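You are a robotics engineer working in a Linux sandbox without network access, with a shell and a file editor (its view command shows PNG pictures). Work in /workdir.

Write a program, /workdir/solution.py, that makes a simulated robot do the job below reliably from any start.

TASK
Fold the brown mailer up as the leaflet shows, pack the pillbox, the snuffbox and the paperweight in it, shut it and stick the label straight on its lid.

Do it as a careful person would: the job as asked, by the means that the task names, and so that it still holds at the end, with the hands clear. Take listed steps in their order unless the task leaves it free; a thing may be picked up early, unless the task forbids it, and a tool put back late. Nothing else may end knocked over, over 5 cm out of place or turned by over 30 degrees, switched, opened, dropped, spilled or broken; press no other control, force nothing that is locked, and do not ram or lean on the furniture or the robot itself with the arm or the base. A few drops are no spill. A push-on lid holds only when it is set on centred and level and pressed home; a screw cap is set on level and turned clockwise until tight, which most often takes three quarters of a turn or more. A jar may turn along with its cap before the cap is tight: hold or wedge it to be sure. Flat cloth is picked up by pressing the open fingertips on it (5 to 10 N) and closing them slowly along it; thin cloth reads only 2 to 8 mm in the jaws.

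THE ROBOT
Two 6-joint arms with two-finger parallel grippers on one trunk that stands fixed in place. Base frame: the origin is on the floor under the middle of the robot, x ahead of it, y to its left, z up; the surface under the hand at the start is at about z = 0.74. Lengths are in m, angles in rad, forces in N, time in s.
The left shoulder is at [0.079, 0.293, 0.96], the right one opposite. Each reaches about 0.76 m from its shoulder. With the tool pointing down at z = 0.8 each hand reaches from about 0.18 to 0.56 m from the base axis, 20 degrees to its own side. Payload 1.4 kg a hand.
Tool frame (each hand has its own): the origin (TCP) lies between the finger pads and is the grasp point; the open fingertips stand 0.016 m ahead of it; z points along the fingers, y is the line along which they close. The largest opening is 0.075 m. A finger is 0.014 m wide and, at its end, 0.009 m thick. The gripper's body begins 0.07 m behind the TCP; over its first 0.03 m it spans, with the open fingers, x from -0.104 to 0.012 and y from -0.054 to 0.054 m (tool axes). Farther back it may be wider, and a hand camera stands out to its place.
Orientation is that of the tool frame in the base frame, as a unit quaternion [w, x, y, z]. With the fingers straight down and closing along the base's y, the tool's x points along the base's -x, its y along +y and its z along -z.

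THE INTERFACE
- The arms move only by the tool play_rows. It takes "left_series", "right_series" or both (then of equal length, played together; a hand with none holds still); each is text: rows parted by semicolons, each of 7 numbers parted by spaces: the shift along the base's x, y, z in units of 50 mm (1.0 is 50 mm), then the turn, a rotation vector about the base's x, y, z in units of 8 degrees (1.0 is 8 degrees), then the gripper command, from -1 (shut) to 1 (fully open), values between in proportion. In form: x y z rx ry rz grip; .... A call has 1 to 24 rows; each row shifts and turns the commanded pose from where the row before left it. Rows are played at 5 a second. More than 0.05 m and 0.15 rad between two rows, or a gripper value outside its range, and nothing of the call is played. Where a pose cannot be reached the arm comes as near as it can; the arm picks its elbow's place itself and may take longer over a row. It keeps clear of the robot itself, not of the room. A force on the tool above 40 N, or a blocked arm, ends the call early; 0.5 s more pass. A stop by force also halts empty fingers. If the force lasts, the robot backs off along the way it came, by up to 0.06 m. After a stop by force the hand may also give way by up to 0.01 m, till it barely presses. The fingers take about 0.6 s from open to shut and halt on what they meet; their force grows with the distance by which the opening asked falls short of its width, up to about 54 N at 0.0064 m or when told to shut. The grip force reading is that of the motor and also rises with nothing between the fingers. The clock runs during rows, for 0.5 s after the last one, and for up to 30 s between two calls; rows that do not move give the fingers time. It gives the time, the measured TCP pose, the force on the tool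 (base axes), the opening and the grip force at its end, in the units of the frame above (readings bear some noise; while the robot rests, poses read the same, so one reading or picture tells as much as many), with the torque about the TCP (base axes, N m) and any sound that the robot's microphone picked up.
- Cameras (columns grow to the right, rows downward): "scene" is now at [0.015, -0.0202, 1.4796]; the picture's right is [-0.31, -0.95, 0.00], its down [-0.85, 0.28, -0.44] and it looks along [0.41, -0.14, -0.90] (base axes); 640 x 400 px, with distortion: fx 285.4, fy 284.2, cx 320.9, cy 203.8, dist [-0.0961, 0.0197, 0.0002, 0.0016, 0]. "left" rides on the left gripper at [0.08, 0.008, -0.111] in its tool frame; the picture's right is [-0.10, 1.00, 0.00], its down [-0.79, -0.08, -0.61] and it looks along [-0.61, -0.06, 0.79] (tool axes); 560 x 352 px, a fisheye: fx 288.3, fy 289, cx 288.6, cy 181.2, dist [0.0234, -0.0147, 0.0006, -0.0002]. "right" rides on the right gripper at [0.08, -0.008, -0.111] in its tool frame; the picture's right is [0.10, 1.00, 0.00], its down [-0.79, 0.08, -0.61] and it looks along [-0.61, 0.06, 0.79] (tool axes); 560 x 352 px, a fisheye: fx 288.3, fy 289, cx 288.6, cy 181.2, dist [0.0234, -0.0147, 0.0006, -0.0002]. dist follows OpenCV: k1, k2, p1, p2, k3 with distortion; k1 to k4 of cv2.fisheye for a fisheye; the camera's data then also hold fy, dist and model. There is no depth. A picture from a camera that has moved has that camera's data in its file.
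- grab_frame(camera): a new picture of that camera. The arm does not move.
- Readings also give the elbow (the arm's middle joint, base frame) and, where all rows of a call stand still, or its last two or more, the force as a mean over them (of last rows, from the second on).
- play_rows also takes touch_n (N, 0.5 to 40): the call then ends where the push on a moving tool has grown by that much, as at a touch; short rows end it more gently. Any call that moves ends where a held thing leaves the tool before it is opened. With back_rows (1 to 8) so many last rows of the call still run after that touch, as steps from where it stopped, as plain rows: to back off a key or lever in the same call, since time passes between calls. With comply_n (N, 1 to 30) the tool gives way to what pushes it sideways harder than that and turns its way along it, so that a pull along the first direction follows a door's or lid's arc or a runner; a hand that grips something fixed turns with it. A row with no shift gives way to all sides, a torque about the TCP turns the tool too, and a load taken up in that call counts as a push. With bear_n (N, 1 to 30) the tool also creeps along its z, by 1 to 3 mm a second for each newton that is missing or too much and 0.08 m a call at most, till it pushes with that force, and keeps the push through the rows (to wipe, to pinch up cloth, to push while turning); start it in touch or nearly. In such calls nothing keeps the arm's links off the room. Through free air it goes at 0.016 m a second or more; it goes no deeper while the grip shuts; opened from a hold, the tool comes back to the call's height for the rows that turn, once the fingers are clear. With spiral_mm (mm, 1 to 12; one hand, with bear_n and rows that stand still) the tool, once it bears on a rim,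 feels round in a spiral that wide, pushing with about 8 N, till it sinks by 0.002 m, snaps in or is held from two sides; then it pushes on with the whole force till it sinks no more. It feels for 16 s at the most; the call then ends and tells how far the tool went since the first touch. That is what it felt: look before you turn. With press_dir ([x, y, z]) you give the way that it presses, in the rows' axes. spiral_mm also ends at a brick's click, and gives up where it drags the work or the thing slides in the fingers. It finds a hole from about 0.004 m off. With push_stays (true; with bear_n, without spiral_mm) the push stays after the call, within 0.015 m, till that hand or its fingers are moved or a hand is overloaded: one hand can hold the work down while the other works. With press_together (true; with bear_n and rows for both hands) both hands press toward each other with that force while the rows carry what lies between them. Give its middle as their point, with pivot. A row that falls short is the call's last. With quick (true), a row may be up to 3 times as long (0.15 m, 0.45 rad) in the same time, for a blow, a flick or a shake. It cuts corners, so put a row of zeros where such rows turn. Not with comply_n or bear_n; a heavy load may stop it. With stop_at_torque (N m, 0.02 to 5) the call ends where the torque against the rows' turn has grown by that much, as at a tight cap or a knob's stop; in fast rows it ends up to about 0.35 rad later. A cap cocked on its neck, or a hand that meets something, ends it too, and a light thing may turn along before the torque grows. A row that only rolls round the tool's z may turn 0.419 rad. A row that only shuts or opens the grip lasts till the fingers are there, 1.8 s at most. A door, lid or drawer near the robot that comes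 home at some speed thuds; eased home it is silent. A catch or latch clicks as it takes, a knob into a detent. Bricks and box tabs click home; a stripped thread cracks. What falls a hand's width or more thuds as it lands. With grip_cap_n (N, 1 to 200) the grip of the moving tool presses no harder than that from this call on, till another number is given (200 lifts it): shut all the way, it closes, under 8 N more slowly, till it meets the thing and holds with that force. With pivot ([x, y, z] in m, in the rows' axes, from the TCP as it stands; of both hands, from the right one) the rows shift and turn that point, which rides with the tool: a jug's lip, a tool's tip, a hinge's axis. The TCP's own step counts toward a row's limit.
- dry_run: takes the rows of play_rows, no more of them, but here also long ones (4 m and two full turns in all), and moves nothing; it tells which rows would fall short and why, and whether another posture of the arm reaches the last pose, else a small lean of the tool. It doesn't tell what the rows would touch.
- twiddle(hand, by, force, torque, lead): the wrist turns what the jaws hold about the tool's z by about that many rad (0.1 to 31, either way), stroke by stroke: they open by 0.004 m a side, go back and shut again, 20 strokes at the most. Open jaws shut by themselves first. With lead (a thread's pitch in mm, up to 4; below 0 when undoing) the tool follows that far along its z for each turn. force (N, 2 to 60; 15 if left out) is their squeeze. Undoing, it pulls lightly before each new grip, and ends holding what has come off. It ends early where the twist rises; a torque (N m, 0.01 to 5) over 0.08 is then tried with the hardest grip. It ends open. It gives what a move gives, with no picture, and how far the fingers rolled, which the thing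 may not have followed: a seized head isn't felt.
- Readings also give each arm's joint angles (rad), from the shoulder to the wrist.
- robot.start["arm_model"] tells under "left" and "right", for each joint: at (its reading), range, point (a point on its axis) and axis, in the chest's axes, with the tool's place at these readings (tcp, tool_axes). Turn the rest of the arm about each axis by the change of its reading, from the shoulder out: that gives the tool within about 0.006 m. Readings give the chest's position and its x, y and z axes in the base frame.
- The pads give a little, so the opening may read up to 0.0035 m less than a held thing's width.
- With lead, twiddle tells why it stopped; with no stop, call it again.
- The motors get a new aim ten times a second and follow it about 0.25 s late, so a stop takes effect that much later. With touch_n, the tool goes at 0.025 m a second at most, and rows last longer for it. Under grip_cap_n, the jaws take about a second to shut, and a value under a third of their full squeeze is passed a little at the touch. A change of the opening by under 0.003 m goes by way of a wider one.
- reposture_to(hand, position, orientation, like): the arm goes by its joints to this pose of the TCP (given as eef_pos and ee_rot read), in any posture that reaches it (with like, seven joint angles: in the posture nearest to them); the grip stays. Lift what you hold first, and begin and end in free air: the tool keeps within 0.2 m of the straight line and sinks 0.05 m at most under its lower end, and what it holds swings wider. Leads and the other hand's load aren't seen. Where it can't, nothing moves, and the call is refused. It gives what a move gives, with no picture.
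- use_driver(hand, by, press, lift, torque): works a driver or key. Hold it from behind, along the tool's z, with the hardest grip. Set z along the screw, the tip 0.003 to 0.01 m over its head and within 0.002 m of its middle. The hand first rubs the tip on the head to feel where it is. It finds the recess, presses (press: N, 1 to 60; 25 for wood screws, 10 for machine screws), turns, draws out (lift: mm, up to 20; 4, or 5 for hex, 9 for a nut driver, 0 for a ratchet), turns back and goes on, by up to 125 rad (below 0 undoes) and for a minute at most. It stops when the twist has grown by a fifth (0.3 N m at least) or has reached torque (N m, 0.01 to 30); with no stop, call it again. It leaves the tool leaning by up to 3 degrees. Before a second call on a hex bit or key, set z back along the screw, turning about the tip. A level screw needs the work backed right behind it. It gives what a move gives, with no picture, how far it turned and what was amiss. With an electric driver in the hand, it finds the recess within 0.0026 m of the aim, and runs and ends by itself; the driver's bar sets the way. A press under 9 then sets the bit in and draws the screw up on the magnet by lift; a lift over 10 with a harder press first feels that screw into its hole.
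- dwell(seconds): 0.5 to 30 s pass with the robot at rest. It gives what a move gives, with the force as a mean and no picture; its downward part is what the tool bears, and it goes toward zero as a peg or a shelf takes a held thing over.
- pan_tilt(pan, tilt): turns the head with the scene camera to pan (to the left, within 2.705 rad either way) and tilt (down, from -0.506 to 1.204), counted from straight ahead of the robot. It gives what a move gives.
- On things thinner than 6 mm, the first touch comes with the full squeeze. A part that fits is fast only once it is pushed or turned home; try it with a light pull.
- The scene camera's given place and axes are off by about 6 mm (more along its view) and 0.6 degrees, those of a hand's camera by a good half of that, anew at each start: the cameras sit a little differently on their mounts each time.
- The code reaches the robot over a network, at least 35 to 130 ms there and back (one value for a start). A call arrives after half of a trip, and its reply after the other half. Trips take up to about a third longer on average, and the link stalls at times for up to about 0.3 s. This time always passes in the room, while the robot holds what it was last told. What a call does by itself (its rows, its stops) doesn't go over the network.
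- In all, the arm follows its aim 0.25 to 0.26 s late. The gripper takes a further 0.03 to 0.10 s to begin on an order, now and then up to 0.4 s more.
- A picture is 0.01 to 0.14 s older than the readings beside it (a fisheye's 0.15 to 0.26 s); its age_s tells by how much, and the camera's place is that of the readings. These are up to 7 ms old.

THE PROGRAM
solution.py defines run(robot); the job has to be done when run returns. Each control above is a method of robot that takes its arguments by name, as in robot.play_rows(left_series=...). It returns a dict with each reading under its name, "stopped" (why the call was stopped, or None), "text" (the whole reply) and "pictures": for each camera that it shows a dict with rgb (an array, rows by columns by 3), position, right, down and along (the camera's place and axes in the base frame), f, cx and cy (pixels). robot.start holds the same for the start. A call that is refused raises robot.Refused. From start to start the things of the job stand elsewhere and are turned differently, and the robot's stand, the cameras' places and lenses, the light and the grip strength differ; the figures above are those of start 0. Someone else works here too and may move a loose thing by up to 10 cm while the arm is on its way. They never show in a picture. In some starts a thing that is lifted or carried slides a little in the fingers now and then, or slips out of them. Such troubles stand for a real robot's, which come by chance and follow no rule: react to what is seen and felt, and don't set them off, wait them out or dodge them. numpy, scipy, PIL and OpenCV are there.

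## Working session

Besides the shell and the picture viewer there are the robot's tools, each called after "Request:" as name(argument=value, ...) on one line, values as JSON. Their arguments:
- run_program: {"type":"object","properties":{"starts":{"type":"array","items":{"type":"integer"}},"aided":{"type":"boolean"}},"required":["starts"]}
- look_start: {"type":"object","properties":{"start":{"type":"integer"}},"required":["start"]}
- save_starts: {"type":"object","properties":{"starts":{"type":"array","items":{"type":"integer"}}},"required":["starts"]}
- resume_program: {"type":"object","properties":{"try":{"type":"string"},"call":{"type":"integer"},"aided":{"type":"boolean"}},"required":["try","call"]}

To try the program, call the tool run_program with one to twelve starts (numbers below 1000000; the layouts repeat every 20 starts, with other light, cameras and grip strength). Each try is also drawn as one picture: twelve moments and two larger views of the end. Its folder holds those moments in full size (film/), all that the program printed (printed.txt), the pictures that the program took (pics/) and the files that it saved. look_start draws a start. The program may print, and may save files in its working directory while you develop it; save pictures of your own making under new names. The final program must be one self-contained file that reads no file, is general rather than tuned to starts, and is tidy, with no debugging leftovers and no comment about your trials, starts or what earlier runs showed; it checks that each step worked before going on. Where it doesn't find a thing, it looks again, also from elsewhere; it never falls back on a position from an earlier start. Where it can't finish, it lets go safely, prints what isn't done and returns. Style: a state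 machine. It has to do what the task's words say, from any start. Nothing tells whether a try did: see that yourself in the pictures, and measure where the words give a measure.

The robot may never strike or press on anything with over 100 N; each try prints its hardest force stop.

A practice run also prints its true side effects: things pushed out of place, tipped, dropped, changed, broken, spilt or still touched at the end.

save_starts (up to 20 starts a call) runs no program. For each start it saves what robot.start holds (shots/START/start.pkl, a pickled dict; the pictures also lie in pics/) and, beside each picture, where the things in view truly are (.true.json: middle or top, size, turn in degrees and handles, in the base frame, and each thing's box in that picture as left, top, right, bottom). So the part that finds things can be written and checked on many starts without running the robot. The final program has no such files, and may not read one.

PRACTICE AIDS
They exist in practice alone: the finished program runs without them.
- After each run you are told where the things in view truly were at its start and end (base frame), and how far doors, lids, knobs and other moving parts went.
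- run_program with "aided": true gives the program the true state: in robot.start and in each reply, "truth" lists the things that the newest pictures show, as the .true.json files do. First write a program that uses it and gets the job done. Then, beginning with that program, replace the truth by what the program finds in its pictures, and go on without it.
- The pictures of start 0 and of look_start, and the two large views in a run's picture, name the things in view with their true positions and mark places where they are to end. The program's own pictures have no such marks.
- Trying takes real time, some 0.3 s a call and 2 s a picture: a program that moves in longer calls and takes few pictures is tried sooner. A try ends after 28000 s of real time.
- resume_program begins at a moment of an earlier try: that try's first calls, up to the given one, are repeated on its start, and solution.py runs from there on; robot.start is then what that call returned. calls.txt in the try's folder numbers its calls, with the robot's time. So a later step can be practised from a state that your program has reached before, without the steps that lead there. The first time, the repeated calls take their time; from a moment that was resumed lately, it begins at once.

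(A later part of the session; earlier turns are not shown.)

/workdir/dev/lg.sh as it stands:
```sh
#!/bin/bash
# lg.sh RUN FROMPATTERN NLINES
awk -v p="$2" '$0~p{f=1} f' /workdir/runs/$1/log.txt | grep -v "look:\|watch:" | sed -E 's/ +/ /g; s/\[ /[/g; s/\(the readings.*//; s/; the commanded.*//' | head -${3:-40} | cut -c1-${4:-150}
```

```bash
cd /workdir && dev/lg.sh 101_start181 "== centre_blank" 90 190
```

```text
== centre_blank from call 105 t=157 real=246: | (297.2 129.8 -1.7)
 114 lift_back:6 r[212 103 62] d[0 1 -2] g0 | | (297.2 129.7 -1.7)
 115 hold_down:7 l[1 4 0] d[7 -4 3] g0 | | (297.2 129.7 -1.7)
 116 lift_edge:7 r[199 104 3] d[4 0 -2] g0 l[5 3 2] d[3 -3 1] g0 | | (297.2 129.7 -1.7)
 117 lift_edge:17 r[127 106 73] d[44 -2 14] g0 l[6 3 2] d[2 -3 1] g0 | lid=-1 | (297.3 129.8 -1.7)
 118 lift_edge:21 r[221 105 44] d[0 -1 -1] g0 l[1 4 0] d[7 -4 3] g0 | lid=-1 | (297.2 129.7 -1.7)
 119 lift_edge:7 r[198 104 3] d[4 0 -2] g0 l[5 3 3] d[3 -3 0] g0 | lid=-1 | (297.2 129.7 -1.7)
 120 lift_edge:17 r[120 109 70] d[51 -4 17] g0 l[5 3 2] d[3 -3 1] g0 | Rw=1 | (297.1 129.8 -1.8)
 121 lift_edge:21 r[221 105 45] d[0 -1 -2] g0 l[1 3 0] d[7 -3 3] g0 | Rw=1 | (297.1 129.7 -1.8)
 122 lift_edge:7 r[197 104 2] d[5 0 -1] g0 l[5 2 3] d[3 -2 0] g0 | | (297.1 129.7 -1.8)
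 123 lift_edge:17 r[156 105 82] d[14 -1 5] g0 l[5 2 3] d[3 -2 0] g0 | lid=9 Rw=-1 | (297.1 129.6 -1.9)
 124 lift_edge:21 r[218 103 43] d[1 1 -1] g0 l[1 3 0] d[7 -3 3] g0 | lid=6 Rw=-1 | (297.0 129.6 -1.9)
 125 lift_edge:7 r[202 103 3] d[-1 1 -2] g0 l[3 2 1] d[5 -2 2] g0 | lid=6 Rw=-1 | (297.0 129.6 -1.9)
 126 lift_edge:17 r[90 104 108] d[9 -1 13] g0 l[2 3 1] d[6 -3 2] g0 | B=36 lid=61 Rw=9 | (297.0 129.6 -1.8)
 127 lift_edge:21 r[208 104 64] d[0 -1 -2] g0 l[0 4 0] d[8 -4 3] g0 | B=13 lid=28 Rw=1 | (297.0 129.3 -1.8)
 128 lift_back:10 r[190 169 129] d[0 1 1] g0 | B=13 lid=28 Rw=1 | (297.0 129.3 -1.8)
 129 lift_back:11 l[7 31 63] d[0 -1 0] g0 | B=13 lid=28 Rw=1 | (296.9 129.5 -1.9)
 130 fly:3 l[-28 162 221] d[2 -1 -1] g75 r[-28 158 220] d[1 1 0] g74 | B=13 lid=28 Rw=1 | (297.0 129.6 -1.8)
 SEEN q193 1.8s B=11 lid=30 (300.4 127.1 -1.7) err(3 -3 0.1) 
== lift_back_wall from call 113 t=207 real=321: B=13 lid=28 Rw=1 | (297.0 129.6 -1.8)
 135 hold_down:7 l[-9 175 4] d[0 -3 -1] g59 | B=13 lid=28 Rw=1 | (297.0 129.6 -1.8)
 136 press_over:17 r[221 85 14] d[0 1 -1] g0 | B=13 lid=28 Rw=1 | (297.0 129.2 -1.8)
 MOVED brown mailer 22 mm [0.275, 0.135, 0.742] -100.0 0 call 137
 138 press_over:18 r[43 91 23] d[-29 -25 -2] g0 l[-8 174 4] d[-2 -2 -1] g59 | lid=139 LFe=1 Rw=-5 | (275.1 135.0 -9.6)
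 140 press_over:21 r[106 107 157] d[1 1 0] g0 l[-8 174 4] d[-2 -2 -1] g59 | lid=84 LFe=1 Lw=-1 Rw=-1 | (268.3 137.3 -11.0)
 141 press_back:4 l[-12 203 83] d[2 -2 0] g59 | lid=84 LFe=1 Lw=-1 Rw=-1 | (268.2 137.2 -10.9)
 142 fly:3 l[-25 163 221] d[0 -2 -1] g74 r[-26 157 221] d[1 2 -1] g74 | lid=84 LFe=1 Lw=-1 Rw=-1 | (270.1 135.9 -9.6)
 SEEN q164 4.4s B=11 lid=86 (277.9 132.5 -9.4) err(8 -3 0.2) 
== raise_back_wall from call 134 t=248 real=388: lid=84 LFe=1 Lw=-1 Rw=-1 | (270.1 135.9 -9.6)
 147 drag_blank:15 l[-23 189 72] d[1 -1 1] g0 r[-21 189 72] d[-1 -1 1] g0 | lid=84 LFe=1 Lw=-1 Rw=-1 | (274.7 135.3 -9.7)
 [call 148] None ["right hand out of reach, approached as far as the arm can: row 9 (row 9: the arm would meet the robot's body; short by 0.008 m and 0.017 rad)"]
 149 drag_blank:16 STOP l[-20 191 2] d[-2 -3 1] g0 r[-22 188 4] d[0 0 -1] g0 | lid=84 LFe=1 Lw=-1 Rw=-1 | (274.7 135.3 -9.7)
 150 fly:3 l[-29 163 219] d[0 -2 1] g74 r[21 157 221] d[2 -1 -1] g75 | lid=84 LFe=1 Lw=-1 Rw=-1 | (270.1 135.9 -9.6)
 SEEN q166 0.7s B=11 lid=87 (278.5 132.9 -9.4) err(8 -3 0.2) 
== raise_back_wall from call 146 t=261 real=411: lid=84 LFe=1 Lw=-1 Rw=-1 | (270.1 135.9 -9.6)
 155 drag_blank:15 l[-22 192 72] d[0 -4 1] g0 r[-24 187 73] d[2 1 0] g0 | lid=84 LFe=1 Lw=-1 Rw=-1 | (274.7 135.3 -9.7)
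 [call 156] None ["right hand out of reach, approached as far as the arm can: row 9 (row 9: the arm would meet the robot's body; short by 0.008 m and 0.017 rad)"]
 157 drag_blank:16 STOP l[-20 191 2] d[-2 -3 1] g0 r[-24 187 4] d[1 1 -1] g0 | lid=84 LFe=1 Lw=-1 Rw=-1 | (274.7 135.3 -9.7)
 158 fly:3 l[-30 163 220] d[0 -2 0] g74 r[20 157 221] d[2 -2 -1] g74 | lid=84 LFe=1 Lw=-1 Rw=-1 | (270.1 135.9 -9.6)
 SEEN q165 0.6s B=11 lid=87 (278.3 132.9 -9.4) err(8 -3 0.2) 
== raise_back_wall from call 154 t=271 real=428: lid=84 LFe=1 Lw=-1 Rw=-1 | (270.1 135.9 -9.6)
 163 drag_blank:15 l[-21 191 73] d[-1 -3 0] g0 r[-22 187 72] d[0 1 1] g0 | lid=84 LFe=1 Lw=-1 Rw=-1 | (273.8 135.4 -10.0)
 [call 164] None ["right hand out of reach, approached as far as the arm can: row 9 (row 9: the arm would meet the robot's body; short by 0.007 m and 0.017 rad)"]
 165 drag_blank:16 STOP l[-20 191 2] d[-2 -3 1] g0 r[-23 188 4] d[1 1 -1] g0 | lid=84 LFe=1 Lw=-1 Rw=-1 | (274.7 135.3 -9.7)
 166 fly:3 l[-29 163 223] d[-1 -3 -3] g74 r[21 156 219] d[2 0 1] g75 | lid=84 LFe=1 Lw=-1 Rw=-1 | (270.1 135.9 -9.6)
 SEEN q166 0.6s B=10 lid=87 (278.3 132.8 -9.4) err(8 -3 0.2) 
== raise_back_wall from call 162 t=280 real=446: lid=84 LFe=1 Lw=-1 Rw=-1 | (270.1 135.9 -9.6)
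 171 drag_blank:15 l[-21 192 73] d[-1 -4 0] g0 r[-22 189 73] d[0 -1 0] g0 | lid=84 LFe=1 Lw=-1 Rw=-1 | (274.7 135.3 -9.7)
 [call 172] None ["right hand out of reach, approached as far as the arm can: row 9 (row 9: the arm would meet the robot's body; short by 0.007 m and 0.017 rad)"]
 173 drag_blank:16 STOP l[-19 192 2] d[-3 -4 1] g0 r[-24 189 4] d[1 1 -1] g0 | lid=84 LFe=1 Lw=-1 Rw=-1 | (274.7 135.3 -9.7)
 174 fly:3 l[-29 163 219] d[-1 -3 1] g75 r[22 156 220] d[0 0 0] g75 | lid=84 LFe=1 Lw=-1 Rw=-1 | (270.2 135.9 -9.6)
 SEEN q165 0.5s B=10 lid=87 (278.3 132.7 -9.3) err(8 -3 0.2) 
== raise_back_wall from call 170 t=289 real=463: lid=84 LFe=1 Lw=-1 Rw=-1 | (270.2 135.9 -9.6)
 179 drag_blank:15 l[-20 191 72] d[-2 -3 1] g0 r[-21 189 72] d[-1 -1 1] g0 | lid=84 LFe=1 Lw=-1 Rw=-1 | (274.7 135.3 -9.7)
 [call 180] None ["right hand out of reach, approached as far as the arm can: row 9 (row 9: the arm would meet the robot's body; short by 0.007 m and 0.017 rad)"]
 181 drag_blank:16 STOP l[-19 192 2] d[-3 -4 1] g0 r[-23 188 4] d[0 1 -1] g0 | lid=84 LFe=1 Lw=-1 Rw=-1 | (274.7 135.3 -9.7)
 182 fly:3 l[-32 164 222] d[2 -4 -2] g74 r[20 154 221] d[2 2 -1] g74 | lid=84 LFe=1 Lw=-1 Rw=-1 | (270.3 135.9 -9.6)
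 SEEN q166 0.4s B=10 lid=87 (278.2 132.7 -9.4) err(8 -3 0.2) 
== raise_back_wall from call 178 t=298 real=479: lid=84 LFe=1 Lw=-1 Rw=-1 | (270.3 135.9 -9.6)
 187 drag_blank:15 l[-23 191 73] d[1 -3 0] g0 r[-23 187 74] d[1 1 -1] g0 | lid=84 LFe=1 Lw=-1 Rw=-1 | (273.9 135.4 -10.1)
 [call 188] None ["right hand out of reach, approached as far as the arm can: row 9 (row 9: the arm would meet the robot's body; short by 0.008 m and 0.017 rad)"]
 189 drag_blank:16 STOP l[-20 193 2] d[-2 -5 0] g0 r[-23 188 4] d[0 0 -1] g0 | lid=84 LFe=1 Lw=-1 Rw=-1 | (274.8 135.3 -9.7)
 190 fly:3 l[-30 164 222] d[0 -4 -2] g74 r[21 154 221] d[1 1 -1] g75 | lid=84 LFe=1 Lw=-1 Rw=-1 | (270.5 135.9 -9.7)
 SEEN q165 0.6s B=10 lid=87 (278.3 132.7 -9.4) err(8 -3 0.3) 
== raise_back_wall from call 186 t=307 real=495: lid=84 LFe=1 Lw=-1 Rw=-1 | (270.5 135.9 -9.7)
 195 drag_blank:15 l[-22 192 73] d[0 -4 -1] g0 r[-23 188 74] d[1 0 -1] g0 | lid=84 LFe=1 Lw=-1 Rw=-1 | (274.0 135.4 -10.1)
 [call 196] None ["right hand out of reach, approached as far as the arm can: row 9 (row 9: the arm would meet the robot's body; short by 0.008 m and 0.017 rad)"]
 197 drag_blank:16 STOP l[-19 193 2] d[-3 -5 0] g0 r[-24 188 4] d[0 0 -1] g0 | lid=84 LFe=1 Lw=-1 Rw=-1 | (274.9 135.3 -9.8)
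 198 fly:3 l[-30 165 221] d[0 -4 -1] g74 r[22 157 223] d[1 -2 -3] g74 | lid=84 LFe=1 Lw=-1 Rw=-1 | (270.6 136.0 -9.7)
 SEEN q165 0.5s B=10 lid=87 (278.6 132.8 -9.4) err(8 -3 0.3) 
== raise_back_wall from call 194 t=317 real=514: lid=84 LFe=1 Lw=-1 Rw=-1 | (270.6 136.0 -9.7)
 203 drag_blank:15 l[-23 194 72] d[1 -6 1] g0 r[-21 187 74] d[-1 1 -1] g0 | lid=84 LFe=1 Lw=-1 Rw=-1 | (274.2 135.4 -10.2)
 [call 204] None ["right hand out of reach, approached as far as the arm can: row 9 (row 9: the arm would meet the robot's body; short by 0.009 m and 0.017 rad)"]
 205 drag_blank:16 STOP l[-19 195 2] d[-3 -7 1] g0 r[-24 189 4] d[0 0 -1] g0 | lid=84 LFe=1 Lw=-1 Rw=-1 | (275.1 135.3 -9.8)
 206 fly:3 l[-30 165 223] d[0 -5 -3] g74 r[23 156 219] d[0 0 1] g75 | lid=84 LFe=1 Lw=-1 Rw=-1 | (270.6 136.0 -9.7)
 SEEN q165 0.5s B=10 lid=87 (278.5 132.7 -9.5) err(8 -3 0.3) 
== raise_back_wall from call 202 t=326 real=532: lid=84 LFe=1 Lw=-1 Rw=-1 | (270.6 136.0 -9.7)
 211 drag_blank:15 l[-23 193 73] d[1 -5 0] g0 r[-23 189 73] d[1 -1 -1] g0 | lid=84 LFe=1 Lw=-1 Rw=-1 | (274.2 135.4 -10.2)
 [call 212] None ["right hand out of reach, approached as far as the arm can: row 9 (row 9: the arm would meet the robot's body; short by 0.008 m and 0.017 rad)"]
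 213 drag_blank:16 STOP l[-19 194 2] d[-3 -6 0] g0 r[-23 188 4] d[1 1 -1] g0 | lid=84 LFe=1 Lw=-1 Rw=-1 | (275.1 135.3 -9.8)
 214 fly:3 l[-31 165 222] d[1 -5 -2] g74 r[22 156 219] d[0 0 1] g74 | lid=84 LFe=1 Lw=-1 Rw=-1 | (270.6 136.0 -9.7)
 SEEN q165 0.5s B=10 lid=87 (278.6 132.9 -9.5) err(8 -3 0.2) 
== raise_back_wall from call 210 t=335 real=549: lid=84 LFe=1 Lw=-1 Rw=-1 | (270.6 136.0 -9.7)
 219 drag_blank:15 l[-21 194 75] d[-1 -6 -2] g0 r[-21 187 74] d[-1 1 -1] g0 | lid=84 LFe=1 Lw=-1 Rw=-1 | (274.2 135.4 -10.2)
 [call 220] None ["right hand out of reach, approached as far as the arm can: row 9 (row 9: the arm would meet the robot's body; short by 0.008 m and 0.017 rad)"]
 221 drag_blank:16 STOP l[-18 195 2] d[-4 -7 0] g0 r[-22 188 4] d[0 0 -1] g0 | lid=84 LFe=1 Lw=-1 Rw=-1 | (275.1 135.3 -9.8)
 222 fly:3 l[-29 166 223] d[-1 -6 -3] g75 r[23 157 219] d[0 -1 1] g74 | lid=84 LFe=1 Lw=-1 Rw=-1 | (270.5 136.0 -9.8)
 SEEN q165 0.5s B=10 lid=87 (278.7 132.9 -9.5) err(8 -3 0.3) 
== raise_back_wall from call 218 t=344 real=567: lid=84 LFe=1 Lw=-1 Rw=-1 | (270.5 136.0 -9.8)
 227 drag_blank:15 l[-20 194 74] d[-2 -6 -2] g0 r[-19 189 72] d[-3 -1 1] g0 | lid=84 LFe=1 Lw=-1 Rw=-1 | (274.1 135.4 -10.2)
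```

```bash
cd /workdir && cat src/f_walls.py src/e_moves.py
```

```text
# ------------------------------------------------- front and back walls

class Flap:
    """A flap in a Side's terms. Unfolded, it runs from the point `hinge` along `out`; it folds towards `up`."""

    def __init__(self, hinge, out, radius, up=EZ, along=EY):
        self.hinge, self.out, self.radius = np.array(hinge, float), np.array(out, float), radius
        self.up, self.along = up, along

    def radial(self, angle):
        return self.out * cosd(angle) + self.up * sind(angle)

    def point(self, angle, radius=None, behind=0.0):
        """A point on the flap, by default on its edge, or a little behind its outer face."""
        return self.hinge + (radius or self.radius) * self.radial(angle) - behind * self.radial(angle + 90)

    def push(self, angle, bend, bite=0.0):
        """A force from its parts round the hinge and towards it."""
        return bend * self.radial(angle + 90) - bite * self.radial(angle)


def ear_flap(wall, angle):
    """The ear of the front or back wall, with that wall at this angle."""
    way = 1 if wall == 'back' else -1
    wall = Flap((way * WALL_U, EAR_V, CARD / 2), way * EX, 55)
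    return Flap(wall.hinge, EY, 48, wall.radial(angle + 90), wall.radial(angle))


def lift_edge(rig, side, flap, att, bite, bend, top, rest=0.0, roll=15, slant=0.0):
    """Push on a flap's cut edge with the side of a fingertip, carry the edge up by friction, and let it back.

    Tells whether the edge stayed on the fingertip.
    """
    att = np.array(att, float)
    foot = flap.point(rest) * (1, 1, 0) + side.reach(att, -flap.out) * flap.out + (side.reach(att, -EZ) - 1) * EZ
    stroke(rig, side.hand, [side.leg(foot + 8 * flap.out + 10 * EZ, att), side.leg(foot + 5 * flap.out, att, -1.5 * EZ),
                            side.leg(foot - 2 * flap.out, att, -3 * flap.out - 1.5 * EZ),
                            side.leg(foot, att, slant * EY - 0.85 * bite * flap.out - 1.5 * EZ)], 0.04)
    offset = side.local(rig.tip(side.hand).p) - flap.point(rest)
    angles = np.r_[rest + np.array([0, 4, 8, 13]), np.linspace(rest + 20, top, int((top - rest) / 10))]
    legs = []
    for angle in angles:
        share = min((angle - rest) / 16, 1)
        push = flap.push(angle, bend * share, bite) + slant * cosd(angle) * EY
        legs.append(side.leg(flap.point(angle) + offset, att + np.r_[0, flap.out[:2]] * roll * share, push))
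    stroke(rig, side.hand, legs)
    held = rig.is_near(side.hand, [rig.row[side.hand]], 0.022)
    back = np.linspace(top, 0.45 * top, 4)
    legs = [side.leg(flap.point(angle) + offset + k * 4 * flap.out, att) for k, angle in enumerate(back)]
    stroke(rig, side.hand, legs + [side.leg(flap.point(back[-1]) + offset + 28 * flap.out, att)], 0.1)
    return held


def lift_back(rig, mailer):
    """Hold the floor down and lift lid and back wall by the edge of a wing, till the wall keeps a bend."""
    left, right = mailer.side('left'), mailer.side('right')
    att = (-45, -12, np.interp(mailer.pose.p[1], (0.02, 0.14), (15, 27)))
    wing, rest = Flap((WALL_U, 104, CARD / 2), EX, 143), mailer['back']
    rows = rig.swing('right', right.pose((150, 200, 120), att), 0)
    rig.play({'right': rows + rig.swing('right', right.pose((212, 104, 60), att), after=rows[-1])})
    hold_down(rig, left, (8, 0, 3), (90, -8, 35), 22)
    if rest > 5 or any(lift_edge(rig, right, wing, att, bite, 2.5, 36, slant=-1.5) for bite in (6, 7, 8)):
        lift_edge(rig, right, wing, att, 4, 2.5, 74, max(rest, 8), slant=-1.2)
    rig.move('right', [right.pose((190, 170, 130), att)], 0.12)
    rig.play({'left': let_up(rig, 'left', (0, 0.03, 0.06))})


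def press_over(rig, side, flap, way, rest, top, hold):
    """Hook a fingertip behind a raised flap, press the flap over to `top`, hold it there and let it back.

    At some angles of the flap, the way gives: the tip's distance from the hinge, behind the flap and along the hinge,
    the bending moment, the share of the force that goes towards the hinge, and the hand's attitude.
    """
    def leg(angle, push=True, clear=0.0, wide=0.0):
        radius, behind, w, moment, bite, *att = (np.interp(angle, list(way), part) for part in zip(*way.values()))
        force = moment / (radius * MM) * np.clip((angle - rest) / 35, 0, 1)
        point = flap.point(angle, radius + wide, behind) + w * flap.along
        point -= clear * unit(flap.radial(angle + 90) * (1, 1, 0))
        return side.leg(point, att, flap.push(angle, force, bite * force + 0.7) * push)

    def drawn(pose):
        return pose * Pose((0, 0, -0.06))

    first = leg(rest, False, 14, 6).pose
    rig.approach(side.hand, drawn(first), 0, [first])
    stroke(rig, side.hand, [leg(angle) for angle in np.linspace(rest, top, 2 + int((top - rest) / 10))])
    rig.robot.dwell(seconds=hold)
    legs = [leg(angle, False) for angle in np.linspace(top - 10, 100, 4)] + [leg(88, False, 3), leg(78, False, 8)]
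    stroke(rig, side.hand, legs + [drawn(legs[-1].pose)], 0.1)


BACK_WAY = {10: (150, 17, 86, 0.33, 0.3, -70, 0, 30, 0),
            36: (137, 37, 84, 0.33, 0.3, -70, 0, 30, 0),
            60: (122, 30, 82, 0.33, 0.3, -70, 0, 30, 0),
            90: (103, 15, 76, 0.33, 0.6, -70, 6, 30, 0),
            108: (73, 9, 70, 0.32, 0.9, -70, 16, 32, 0),
            122: (48, 7, 66, 0.32, 0.9, -70, 16, 28, 0),
            135: (44, 6, 66, 0.36, 0.5, -70, 10, 20, 0),
            155: (42, 5, 66, 0.62, 0.3, -70, 0, 12, 0)}
FRONT_WAY = {44: (47, 15, -78, 0.33, 0.1, 70, 0, 41, -9),
             70: (43, 10, -78, 0.33, 0.1, 70, 0, 41, -12),
             90: (42, 7, -78, 0.33, 0.15, 70, 0, 41, -15),
             132: (44, 6, -78, 0.38, 0.2, 70, 0, 41, -9),
             155: (45, 5, -78, 0.6, 0.2, 70, 0, 41, -6)}


def press_back(rig, mailer):
    """Fold the back wall far over the floor, so that it springs back to upright."""
    hold_down(rig, mailer.side('left'), (-10, 172, 3), tilted(97, 42), 22, 60)
    press_over(rig, mailer.side('right'), Flap((WALL_U, 0, CARD / 2), EX, 143), BACK_WAY, mailer['back'], 160, 8)
    rig.play({'left': let_up(rig, 'left', (0, 0.03, 0.08))})


def press_front(rig, mailer, more):
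    """Fold the front wall far over the floor, so that it springs back to upright."""
    right, att = mailer.side('right'), (70, 0, 41)
    hold_down(rig, mailer.side('left'), (-8, 182, 3), tilted(92, 32), 22, 60)
    rig.play({'right': rig.swing('right', right.pose((-110, 40, 130), att), 0)})
    press_over(rig, right, Flap((-WALL_U, 0, CARD / 2), -EX, 55.2), FRONT_WAY, mailer['front'] - 3, 161 + more, 10)
    rig.play({'left': let_up(rig, 'left', (0, 0.03, 0.08))})
    rig.move('right', [right.pose((-110, 60, 140), att)], 0.12)


def lift_front(rig, mailer):
    """Tip the blank back by its lid, pinch the raised front wall and bend it up against the table."""
    tipper, pincher, back = mailer.side('left'), mailer.side('right'), min(mailer['back'], 82) + mailer['lid'] / 2
    lid, att = Flap((WALL_U, 35, 1.4), EX, 118), (80, -38, 20)
    tips = [tipper.leg(lid.point(back - a, behind=-1.4 - tipper.reach(att, EX)), att) for a in (-11, 1, 9, 17, 24.5)]
    lean, gap, wall = 42, 50, Flap((-WALL_U, 65, 1.4), -EX, 16)
    jaws, across = (90, 0, 15, -lean), np.array([cosd(lean), 0, sind(lean)]) * gap / 2
    under = wall.point(90 - lean)
    before = under + (-52, 0, 8) + across
    rig.approach('right', pincher.pose(before + (10, 20, 70), jaws), gap * MM, [pincher.leg(before, jaws)])
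    aside = tips[0].pose.shifted(tipper.vector((-15, 130, 20)) * MM)
    rig.approach('left', aside, 0, tips[:1], 0.12)
    rig.move('left', tips[1:], 0.04)
    rig.move('right', [pincher.leg(under + across, jaws)], 0.04)

    def leg(angle, bend=1.0):
        return Leg(pincher.pose(wall.point(angle), jaws[:3] + (angle - 90,)), None,
                   pincher.wrench(-3.5 * bend * EZ, wall.hinge + 103 * EX - wall.point(angle)))

    rig.move('left', tips[-2:-1], 0.04)
    rig.move('right', [pincher.leg(under + across / 2, jaws, gap=gap / 2), leg(90 - lean)._replace(gap=0)], 0.02)
    rig.move('left', tips[-3::-1] + [aside], 0.12)
    rig.play({'left': rig.swing('left', PARK['left'])})
    rig.move('right', [leg(a) for a in (52, 60, 70, 80, 92)], 0.04, 25)
    rig.robot.dwell(seconds=3)
    rig.move('right', [leg(80, 0.5), leg(65, 0), leg(55, 0)], 0.04, 25)
    rig.grip('right', 0.02)
    rig.move('right', [pincher.pose(wall.point(55, 75) + 10 * EZ, jaws[:3] + (-35,))], 0.08)


# ------------------------------------------------------------ basic moves

class Side:
    """The mailer's frame as one hand sees it, in mm: u towards the lid, w out to that hand's side, z up.

    An attitude is (yaw, lean along u, lean along w), in degrees; yaw 90 has the hand's camera outwards.
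    A fourth angle, if given, pitches the hand so placed towards the lid.
    """

    def __init__(self, box, hand):
        self.box, self.hand, self.sign = box, hand, SIDE[hand]

    def pose(self, point, att):
        yaw, ahead, out, pitch = (*att, 0)[:4]
        axes = attitude(-self.sign * yaw, np.hypot(ahead, out), np.degrees(np.arctan2(self.sign * out, ahead)))
        return self.box * Pose(np.multiply(point, (MM, self.sign * MM, MM)), about(EY, pitch) @ axes)

    def vector(self, parts):
        return self.box.R @ np.multiply(parts, (1, self.sign, 1))

    def wrench(self, push, lever=(0, 0, 0)):
        """Force and torque at the tip point for a push that acts `lever` away from it."""
        return np.r_[self.vector(push), np.cross(self.vector(lever) * MM, self.vector(push))]

    def leg(self, point, att, push=(0, 0, 0), gap=None):
        return Leg(self.pose(point, att), None if gap is None else gap * MM, self.wrench(push))

    def reach(self, att, direction):
        """How far the shut, rounded fingertips stand out from the tip point in this direction."""
        x, y, z = self.pose((0, 0, 0), att).R.T @ self.vector(direction)
        return 2 * abs(x) + 4.5 * abs(y) + 3 * (1 - z)

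    def local(self, point):
        return self.box.local(point) * (1, self.sign, 1) / MM


def tilted(yaw, lean):
    """The attitude of a hand that leans towards its camera, so that its two fingertips stay level."""
    return yaw, -lean * cosd(yaw), lean * sind(yaw)


def hold_down(rig, side, point, att, force, gap=0, above=(0, 0, 70), near=(0, 0, 12)):
    """Press down with the fingertips, less hard if the arm cannot. `above` and `near` are stops on the way in."""
    point, push = np.array(point, float), -force * EZ if np.isscalar(force) else force
    rows = rig.swing(side.hand, side.pose(point + above, att), gap * MM)
    rows += rig.line(side.hand, [side.leg(point + near, att)], after=rows[-1])
    for share in (1, 0.8, 0.65):
        legs = [side.leg(point, att), side.leg(point, att, share * push)]
        if rig.play({side.hand: rows + rig.line(side.hand, legs, 0.04, after=rows[-1] if rows else None)}):
            return
        if np.linalg.norm(side.local(rig.tip(side.hand).p) - point) > 20:
            break
        rows = []
    raise OutOfReach(f'the {side.hand} hand cannot hold the mailer down')


def let_up(rig, hand, shift):
    """Rows that take the push off and draw the hand back."""
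    return rig.line(hand, [Leg(None, push=NO_PUSH), rig.aimed(hand).shifted(shift)], 0.12)


def stroke(rig, hand, legs, speed=0.06, spin=35.0):
    """Move one hand through legs while the other, if it holds the card down, takes up its sideways push."""
    rows = {hand: rig.line(hand, legs, speed, spin)}
    holder, before = rig.row[OTHER[hand]], rig.row[hand].push[:3]
    if holder.push[2] < -5:
        lever = rig.aimed(hand).p - rig.aimed(OTHER[hand]).p
        forces = [row.push[:3] - before for row in rows[hand]]
        shares = [np.r_[0.35 * force[:2], 0, 0, 0, 0.45 * np.cross(lever, force)[2]] for force in forces]
        rows[OTHER[hand]] = [holder._replace(push=holder.push - share) for share in shares]
    return rig.play(rows)


DRAG_FOLLOWS = 0.82
FLAT_HOLDS = [((u, 80, CARD), (8, ahead, 10)) for ahead in (0, -10, 10) for u in (80, 115, 45, 15)]
STRIP_HOLDS = [((-22, 188, CARD), (yaw, ahead, 14)) for ahead in (0, 8, -8) for yaw in (8, 20)]


def way_along(box, step, hand):
    """A hand's side of the mailer at stops along a step of the mailer's pose."""
    count = 1 + int(abs(step[5]) / 0.15)
    return [Side(box.nudged(step * k / count), hand) for k in range(count + 1)]


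def with_rub(legs, force):
    """The legs with a push along their way added, against the friction of what is slid."""
    rubs = [np.r_[force * unit(b.pose.p - a.pose.p + 1e-9), 0, 0, 0] for a, b in zip(legs, legs[1:])]
    return [leg._replace(push=leg.push + rub) for leg, rub in zip(legs, rubs[:1] + rubs)]


def drag_blank(rig, box, goal, holds):
    """Press on the card with both hands and draw it to the goal. It slips, so the hands go a little farther.

    Each hand takes the first of the holds, each a point and an attitude, that leaves it room.
    """
    above, legs = {}, {}
    for hand in HANDS:
        way = way_along(box, box.step_to(goal) / DRAG_FOLLOWS, hand)
        first, last = way[0], way[-1]
        point, att = max(holds, key=lambda hold: min(0.04, rig.room(hand, [first.pose(*hold), last.pose(*hold)])))
        above[hand] = rig.swing(hand, first.pose(point + 70 * EZ, att), 0)
        stops = [side.leg(point, att, -7 * EZ) for side in way]
        legs[hand] = [first.leg(point + 10 * EZ, att), first.leg(point, att), stops[0], *with_rub(stops, 3.5)]
        legs[hand] += [stops[-1], Leg(None, push=NO_PUSH)]
        legs[hand] += [last.pose(np.add(point, way_out), att) for way_out in ((0, 0, 15), (-15, 25, 60))]
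    rig.play(above)
    return rig.play(rig.together(legs, 0.06))


def slide_box(rig, box, goal, lean=16):
    """Clamp the box between the hands by its side walls and slide it to the goal. The hands lean outwards."""
    above, legs, wall = {}, {}, np.array([0, 100, 32])
    atts = [(yaw, ahead, lean) for ahead in (0, -8, 8, -15, 15, -24, 24) for yaw in (8, 0, 16, -10)]
    for hand in HANDS:
        way = way_along(box, box.step_to(goal), hand)
        first, last = way[0], way[-1]
        ends = [(side, wall + off) for side in (first, last) for off in ((0, 5, 0), (0, 20, 65))]
        att = max(atts, key=lambda att: min(0.03, rig.room(hand, [side.pose(point, att) for side, point in ends])))
        above[hand] = rig.swing(hand, first.pose(wall + (0, 15, 71), att), 0)
        clamps = [side.leg(wall + 5 * EY, att, -5 * EY) for side in way]
        legs[hand] = [first.leg(wall + way_in, att) for way_in in ((0, 15, 11), (0, 13, 0))]
        legs[hand] += [clamps[0], *with_rub(clamps, 1.5), clamps[-1]]
        legs[hand] += [last.leg(wall + way_out, att) for way_out in ((0, 8, 1), (0, 18, 5), (0, 20, 61))]
    rig.play(above)
    return rig.play(rig.together(legs, 0.05))
```

```bash
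cd /workdir && ls runs | tail -80 | tr '\n' ' '; echo; for d in $(ls -d runs/09[0-9]_* runs/1[0-9][0-9]_* 2>/dev/null); do [ -f $d/log.txt ] || continue; echo "$(basename $d): $(grep -E 'lift_edge:17' $d/log.txt | head -6 | awk -F'|' '{printf "[%s]", $2}' | sed 's/ \+/ /g') => $(grep -E '== lift_back_wall' $d/log.txt | sed -E 's/.*real=[0-9]+://; s/\|.*//' | tr '\n' ';') => $(grep -E '== raise_back_wall' $d/log.txt | head -2| sed -E 's/.*real=[0-9]+://; s/\|.*//; s/[LR][FB]e=-?[0-9]+//g' | tr '\n' ';')"; done | sed 's/ \+/ /g' | cut -c1-200
```

```text
092_start91 092_start93 092_start94 092_start95 092_start96 092_start97 092_start98 092_start99 093_start120 093_start121 093_start122 093_start123 093_start125 093_start128 093_start129 093_start131 093_start132 093_start133 093_start134 093_start137 094_start120 094_start122 094_start123 094_start124 094_start126 094_start127 094_start128 094_start129 094_start130 094_start134 094_start135 094_start136 095_start140 095_start141 095_start142 095_start143 095_start145 095_start148 095_start149 095_start151 095_start152 095_start153 095_start158 095_start159 096_start160 096_start162 096_start164 096_start166 096_start167 096_start169 096_start170 096_start172 096_start174 096_start176 096_start177 096_start178 097_start1000 097_start1001 097_start1003 097_start1004 097_start1005 097_start1007 097_start1008 097_start1011 097_start1012 097_start1013 097_start1015 097_start1019 101_start1007 101_start1019 101_start181 101_start182 101_start185 101_start186 101_start189 101_start190 101_start194 101_start196 101_start197 101_start198 
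091_start80: [ B=2 ][ B=27 Rw=1 ] => B=26 Rw=1 ; => B=152 lid=2 Rw=1 ;
091_start81: [ B=6 lid=-2 ][ B=27 Rw=1 ] => B=27 Rw=1 ; => B=143 lid=5 Rw=1 ;
091_start82: [ B=6 lid=-2 RBe=1 ][ B=26 RBe=1 Rw=1 ] => B=26 RBe=1 Rw=1 ; => B=151 lid=2 Rw=1 ;
091_start83: [ B=6 lid=-2 ][ B=28 Rw=1 ] => B=28 Rw=1 ; => B=152 lid=6 Rw=1 ;
091_start84: [ B=6 lid=-2 tuck=-1 ][ B=27 tuck=-1 Rw=1 ] => B=27 tuck=-1 Rw=1 ; => B=152 lid=2 Rw=1 ;
091_start85: [ B=6 lid=-2 ][ B=27 Rw=1 ] => B=27 Rw=1 ; => B=153 lid=5 tuck=1 Rw=1 ;
091_start86: [ B=6 lid=-2 ][ B=27 Rw=1 ] => B=27 Rw=1 ; => B=152 tuck=-1 Rw=1 ;
091_start87: [ B=6 lid=-2 ][ B=27 Rw=1 ] => B=27 Rw=1 ; => B=149 lid=21 Rw=1 ;
091_start88: [ B=6 lid=-2 ][ B=27 Rw=1 ] => B=27 Rw=1 ; => B=152 lid=2 Rw=1 ;
091_start89: [ B=9 Rw=1 ][ B=21 lid=15 Rw=3 ] => B=20 lid=15 Rw=3 ; => B=150 lid=17 Rw=3 ;
091_start90: [ B=6 lid=-2 ][ B=27 Rw=1 ] => B=27 Rw=1 ; => B=153 lid=2 Rw=1 ;
091_start92: [ B=6 lid=-2 ][ B=27 Rw=1 ] => B=26 Rw=1 ; => B=149 lid=2 Rw=1 ;
092_start107: [ B=6 lid=-2 ][ B=28 Rw=1 ] => B=27 Rw=1 ; => B=144 lid=6 tuck=1 Rw=1 ;
092_start108: [ B=6 lid=-2 ][ B=27 Rw=1 ] => B=26 Rw=1 ; => B=151 lid=2 Rw=1 ;
092_start109: [ ][ B=2 ][ B=11 Rw=1 ][ B=27 Rw=1 ] => B=2 ; B=26 Rw=1 ; => B=151 lid=2 ;
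092_start112: [ B=6 lid=-2 ][ B=27 Rw=1 ] => B=27 Rw=1 ; => B=150 lid=2 tuck=1 Rw=1 ;
092_start91: => => 
092_start93: [ B=6 lid=-2 ][ B=27 Rw=1 ] => B=27 Rw=1 ; => B=27 lid=6 tuck=1 Rw=1 ;
092_start94: [ B=6 lid=-2 ][ B=27 Rw=1 ] => B=27 Rw=1 ; => B=150 lid=3 Rw=1 ;
092_start95: [ B=6 lid=-2 LBe=1 ][ B=26 LBe=1 Rw=1 ] => B=26 LBe=1 Rw=1 ; => B=152 lid=2 Rw=1 ;
092_start96: [ B=6 lid=-2 ][ B=27 Rw=1 ] => B=27 Rw=1 ; => B=128 lid=8 Rw=1 ;
092_start97: [ B=6 lid=-2 ][ B=27 Rw=1 ] => B=27 Rw=1 ; => B=152 lid=2 tuck=1 Rw=1 ;
092_start98: [ B=6 lid=-2 ][ B=27 Rw=1 ] => B=27 Rw=1 ; => B=152 lid=5 tuck=1 Rw=1 ;
092_start99: [ B=7 lid=-2 ][ B=28 Rw=1 ] => B=28 Rw=1 ; => B=154 lid=4 tuck=1 Rw=1 ;
093_start120: [ B=6 lid=-2 ][ B=30 Rw=1 ] => B=30 Rw=1 ; => B=152 lid=2 tuck=1 Rw=1 ;
093_start121: [ B=6 lid=-2 ][ B=27 Rw=1 ] => B=26 Rw=1 ; => B=150 lid=2 Rw=1 ;
093_start122: [ B=6 lid=-2 Lw=1 ][ B=27 Lw=1 Rw=1 ] => B=27 Lw=1 Rw=1 ; => B=153 lid=2 Lw=1 Rw=1 ;
093_start123: [ B=6 lid=-2 ][ B=27 Rw=1 ] => B=27 Rw=1 ; => B=153 lid=2 tuck=1 Rw=1 ;
093_start125: [ B=6 lid=-2 ][ B=27 Rw=1 ] => B=27 Rw=1 ; => B=144 lid=3 tuck=1 Rw=1 ;
093_start128: [ B=6 lid=-2 ][ B=28 Rw=1 ] => B=28 Rw=1 ; => B=152 lid=4 Rw=1 ;
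093_start129: [ lid=-1 ][ ][ lid=-1 ][ B=1 lid=-1 ][ B=2 ][ B=17 lid=29 Rw=6 ] => ; lid=-1 ; B=17 lid=29 Rw=6 ; B=16 lid=25 Rw=5 ; B=15 lid=24 Rw=4 ; B=16 lid=26 Rw=5 ; => 
093_start131: [ B=5 lid=-2 ][ B=27 Rw=1 ] => B=27 Rw=1 ; => B=151 lid=2 Rw=1 ;
093_start132: [ B=5 lid=-2 ][ B=27 Rw=1 ] => B=27 Rw=1 ; => B=150 lid=2 Rw=1 ;
093_start133: [ B=6 lid=-2 ][ B=27 Rw=1 ] => B=27 Rw=1 ; => B=129 lid=9 tuck=1 Rw=1 ;
093_start134: [ B=5 lid=-2 ][ B=27 Rw=1 ] => B=27 Rw=1 ; => B=150 lid=2 Rw=1 ;
093_start137: [ B=6 lid=-2 ][ B=27 Rw=1 ] => B=27 Rw=1 ; => B=151 lid=2 Rw=1 ;
094_start120: [ B=27 lid=13 Rw=12 ][ B=64 lid=12 Rw=11 ] => B=27 Rw=1 ; => B=10 lid=43 tuck=-2 Rw=12 ; B=26 lid=42 tuck=-1 Rw=12 ;
094_start122: [ B=27 lid=13 RBe=1 Rw=12 ][ B=64 lid=12 RBe=1 Rw=10 ] => B=27 RBe=1 Rw=1 ; => B=152 lid=2 Rw=1 ;
094_start123: [ B=27 lid=13 Rw=12 ][ B=65 lid=12 Rw=10 ] => B=27 Rw=1 ; => B=153 lid=3 tuck=1 Lt=-1 Li=1 Rw=1 ;
094_start124: [ B=27 lid=13 tuck=-1 Rw=12 ][ B=63 lid=12 tuck=-1 Rw=11 ] => B=26 tuck=-1 Rw=1 ; => B=152 lid=2 tuck=1 Rw=1 ;
094_start126: [ B=27 lid=14 Rw=12 ][ B=65 lid=12 Rw=10 ] => B=28 Rw=1 ; => B=152 lid=3 Rw=1 ;
094_start127: [ B=26 lid=14 Rw=13 ][ B=65 lid=13 Rw=11 ] => B=27 Rw=1 ; => B=144 lid=7 tuck=1 Rw=1 ;
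094_start128: [ B=27 lid=14 Rw=12 ][ B=64 lid=12 Rw=11 ] => B=27 Rw=1 ; => B=151 lid=2 Rw=1 ;
094_start129: [ B=2 ][ B=25 lid=14 Rw=10 ][ B=64 lid=12 Rw=12 ] => B=27 Rw=1 ; => B=151 lid=2 Rw=1 ;
094_start130: [ B=26 lid=13 Rw=12 ][ B=65 lid=12 Rw=10 ] => B=27 Rw=1 ; => B=151 lid=2 Rw=1 ;
094_start134: [ B=25 lid=14 Rw=11 ][ B=63 lid=12 Rw=10 ] => B=26 Rw=1 ; => B=150 lid=2 Rw=1 ;
094_start135: [ B=28 lid=13 LBe=1 Rw=12 ][ B=64 lid=12 LBe=1 Rw=10 ] => B=27 LBe=1 Rw=1 ; => B=152 lid=2 tuck=1 Rw=1 ;
094_start136: [ B=28 lid=13 Rw=11 ][ B=64 lid=12 Rw=10 ] => B=27 Rw=1 ; => B=152 lid=2 Rw=1 ;
095_start140: [ B=27 lid=13 Rw=12 ][ B=72 lid=10 Rw=8 ] => B=31 Rw=1 ; => B=154 lid=2 Rw=1 ;
095_start141: [ B=3 ][ B=29 lid=14 Rw=12 ][ B=71 lid=10 Rw=10 ] => B=31 Rw=1 ; => B=150 lid=2 Rw=1 ;
095_start142: [ B=27 lid=13 Lw=1 Rw=12 ][ B=64 lid=12 Lw=1 Rw=11 ] => B=27 Lw=1 Rw=1 ; => B=151 lid=2 Lw=1 Rw=1 ;
095_start143: [ B=27 lid=14 Rw=12 ][ B=64 lid=12 Rw=10 ] => B=27 Rw=1 ; => B=142 Lt=-1 Li=1 Rw=1 ;
095_start145: [ B=28 lid=14 Rw=13 ][ B=66 lid=12 Rw=11 ] => B=28 Rw=1 ; => B=144 lid=9 tuck=1 Rw=1 ;
095_start148: [ B=27 lid=14 Rw=12 ][ B=64 lid=12 Rw=12 ] => B=27 Rw=1 ; => B=152 lid=4 tuck=1 Rw=1 ;
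095_start149: [ lid=-1 ][ ][ B=3 lid=-2 ][ B=34 lid=11 Rw=9 ][ B=68 lid=10 Rw=13 ] => B=3 lid=-2 ; B=29 Rw=1 ; => B=149 lid=2 Rw=1 ;
095_start151: [ B=28 lid=13 LBe=1 RBe=1 Rw=11 ][ B=63 lid=12 LBe=1 RBe=1 Rw=9 ] => B=27 LBe=1 RBe=1 Rw=1 ; => B=153 lid=2 tuck=1 Rw=1 ;
095_start152: [ B=26 lid=14 Rw=11 ][ B=64 lid=12 Rw=10 ] => B=27 Rw=1 ; => B=152 lid=3 Rw=1 ;
095_start153: [ B=26 lid=14 Rw=13 ][ B=63 lid=13 Rw=13 ] => B=27 Rw=1 ; => B=150 lid=3 Rw=1 ;
095_start158: [ B=27 lid=14 Rw=12 ][ B=65 lid=12 Rw=10 ] => B=27 Rw=1 ; => B=153 lid=2 Rw=1 ;
095_start159: [ B=28 lid=14 Rw=13 ][ B=65 lid=12 Rw=11 ] => B=27 Rw=1 ; => B=154 lid=4 tuck=1 Rw=1 ;
096_start160: [ B=26 lid=13 Rw=12 ][ B=63 lid=12 Rw=11 ] => B=27 Rw=1 ; => B=152 lid=2 tuck=1 Rw=1 ;
096_start162: [ B=27 lid=13 Rw=12 ][ B=71 lid=10 Rw=10 ] => B=30 Rw=1 ; => B=150 lid=2 Rw=1 ;
096_start164: [ B=26 lid=14 tuck=-1 Rw=13 ][ B=64 lid=12 tuck=-1 Rw=11 ] => B=27 tuck=-1 Rw=1 ; => B=153 lid=4 tuck=1 ;
096_start166: [ B=28 lid=14 Rw=13 ][ B=70 lid=10 Rw=10 ] => B=30 Rw=1 ; => B=151 lid=2 Rw=1 ;
096_start167: [ B=27 lid=14 Rw=12 ][ B=63 lid=12 Rw=11 ] => B=26 Rw=1 ; => B=153 lid=11 Rw=1 ;
096_start169: [ B=1 ][ B=35 lid=12 Rw=11 ][ B=63 lid=13 Rw=11 ] => B=27 Rw=1 ; => B=151 lid=2 Rw=1 ;
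096_start170: [ B=27 lid=14 Rw=12 ][ B=63 lid=12 Rw=10 ] => B=27 Rw=1 ; => B=151 lid=2 Rw=1 ;
096_start172: [ lid=-1 ][ ][ ][ B=26 lid=14 Rw=12 ][ B=65 lid=12 Rw=11 ] => ; B=28 Rw=1 ; => B=151 lid=2 Rw=1 ;
096_start174: [ B=25 lid=14 Rw=13 ][ B=63 lid=12 Rw=11 ] => B=27 Rw=1 ; => B=151 lid=2 Rw=1 ;
096_start176: [ B=27 lid=14 Rw=12 ][ B=63 lid=12 Rw=11 ] => B=26 Rw=1 ; => B=152 lid=3 Rw=1 ;
096_start177: [ B=27 lid=14 Rw=11 ][ B=72 lid=10 Rw=9 ] => B=31 Rw=1 ; => B=151 lid=2 Rw=1 ;
096_start178: [ B=27 lid=13 Rw=12 ][ B=64 lid=12 Rw=12 ] => B=27 Rw=1 ; => B=151 lid=2 Rw=1 ;
101_start1007: [ B=28 lid=14 Rw=13 ][ B=67 lid=12 Rw=11 ] => B=29 Rw=1 ; => B=152 lid=4 Rw=1 ;
101_start1019: [ B=28 lid=14 Rw=12 ][ B=66 lid=12 Rw=11 ] => B=27 Rw=1 ; => B=153 lid=2 Rw=1 ;
101_start181: [ lid=-1 ][ Rw=1 ][ lid=9 Rw=-1 ][ B=36 lid=61 Rw=9 ] => B=13 lid=28 Rw=1 ; => lid=84 Lw=-1 Rw=-1 ; lid=84 Lw=-1 Rw=-1 ;
101_start182: [ B=27 lid=13 Lw=1 RBe=1 Rw=12 ][ B=63 lid=12 Lw=1 RBe=1 Rw=11 ] => B=26 Lw=1 RBe=1 Rw=1 ; => B=153 lid=2 Lw=1 Rw=1 ;
101_start185: [ B=27 lid=13 Rw=11 ][ B=65 lid=12 Rw=10 ] => B=28 Rw=1 ; => B=151 lid=1 Rw=1 ;
101_start186: [ B=26 lid=14 Rw=14 ][ B=63 lid=12 Rw=12 ] => B=27 Rw=1 ; => B=143 lid=8 tuck=1 ;
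101_start189: [ B=2 lid=-1 ][ B=26 lid=14 Rw=12 ][ B=63 lid=12 Rw=11 ] => B=27 Rw=1 ; => B=149 Rw=1 ;
101_start190: [ B=27 lid=13 Rw=12 ][ B=64 lid=12 Rw=10 ] => B=27 Rw=1 ; => B=150 lid=1 Rw=1 ;
101_start194: [ B=26 lid=14 Rw=12 ][ B=65 lid=12 Rw=11 ] => B=28 Rw=1 ; => B=148 lid=1 Rw=1 ;
101_start196: [ B=27 lid=14 Rw=12 ][ B=64 lid=12 Rw=11 ] => B=27 Rw=1 ; => B=149 lid=1 Rw=1 ;
101_start197: [ B=26 lid=14 Rw=12 ][ B=65 lid=12 Rw=11 ] => B=27 Rw=1 ; => B=149 lid=1 Rw=1 ;
101_start198: [ B=28 lid=14 Rw=12 ][ B=64 lid=12 Rw=12 ] => B=27 Rw=1 ; => B=149 lid=1 Rw=1 ;
```

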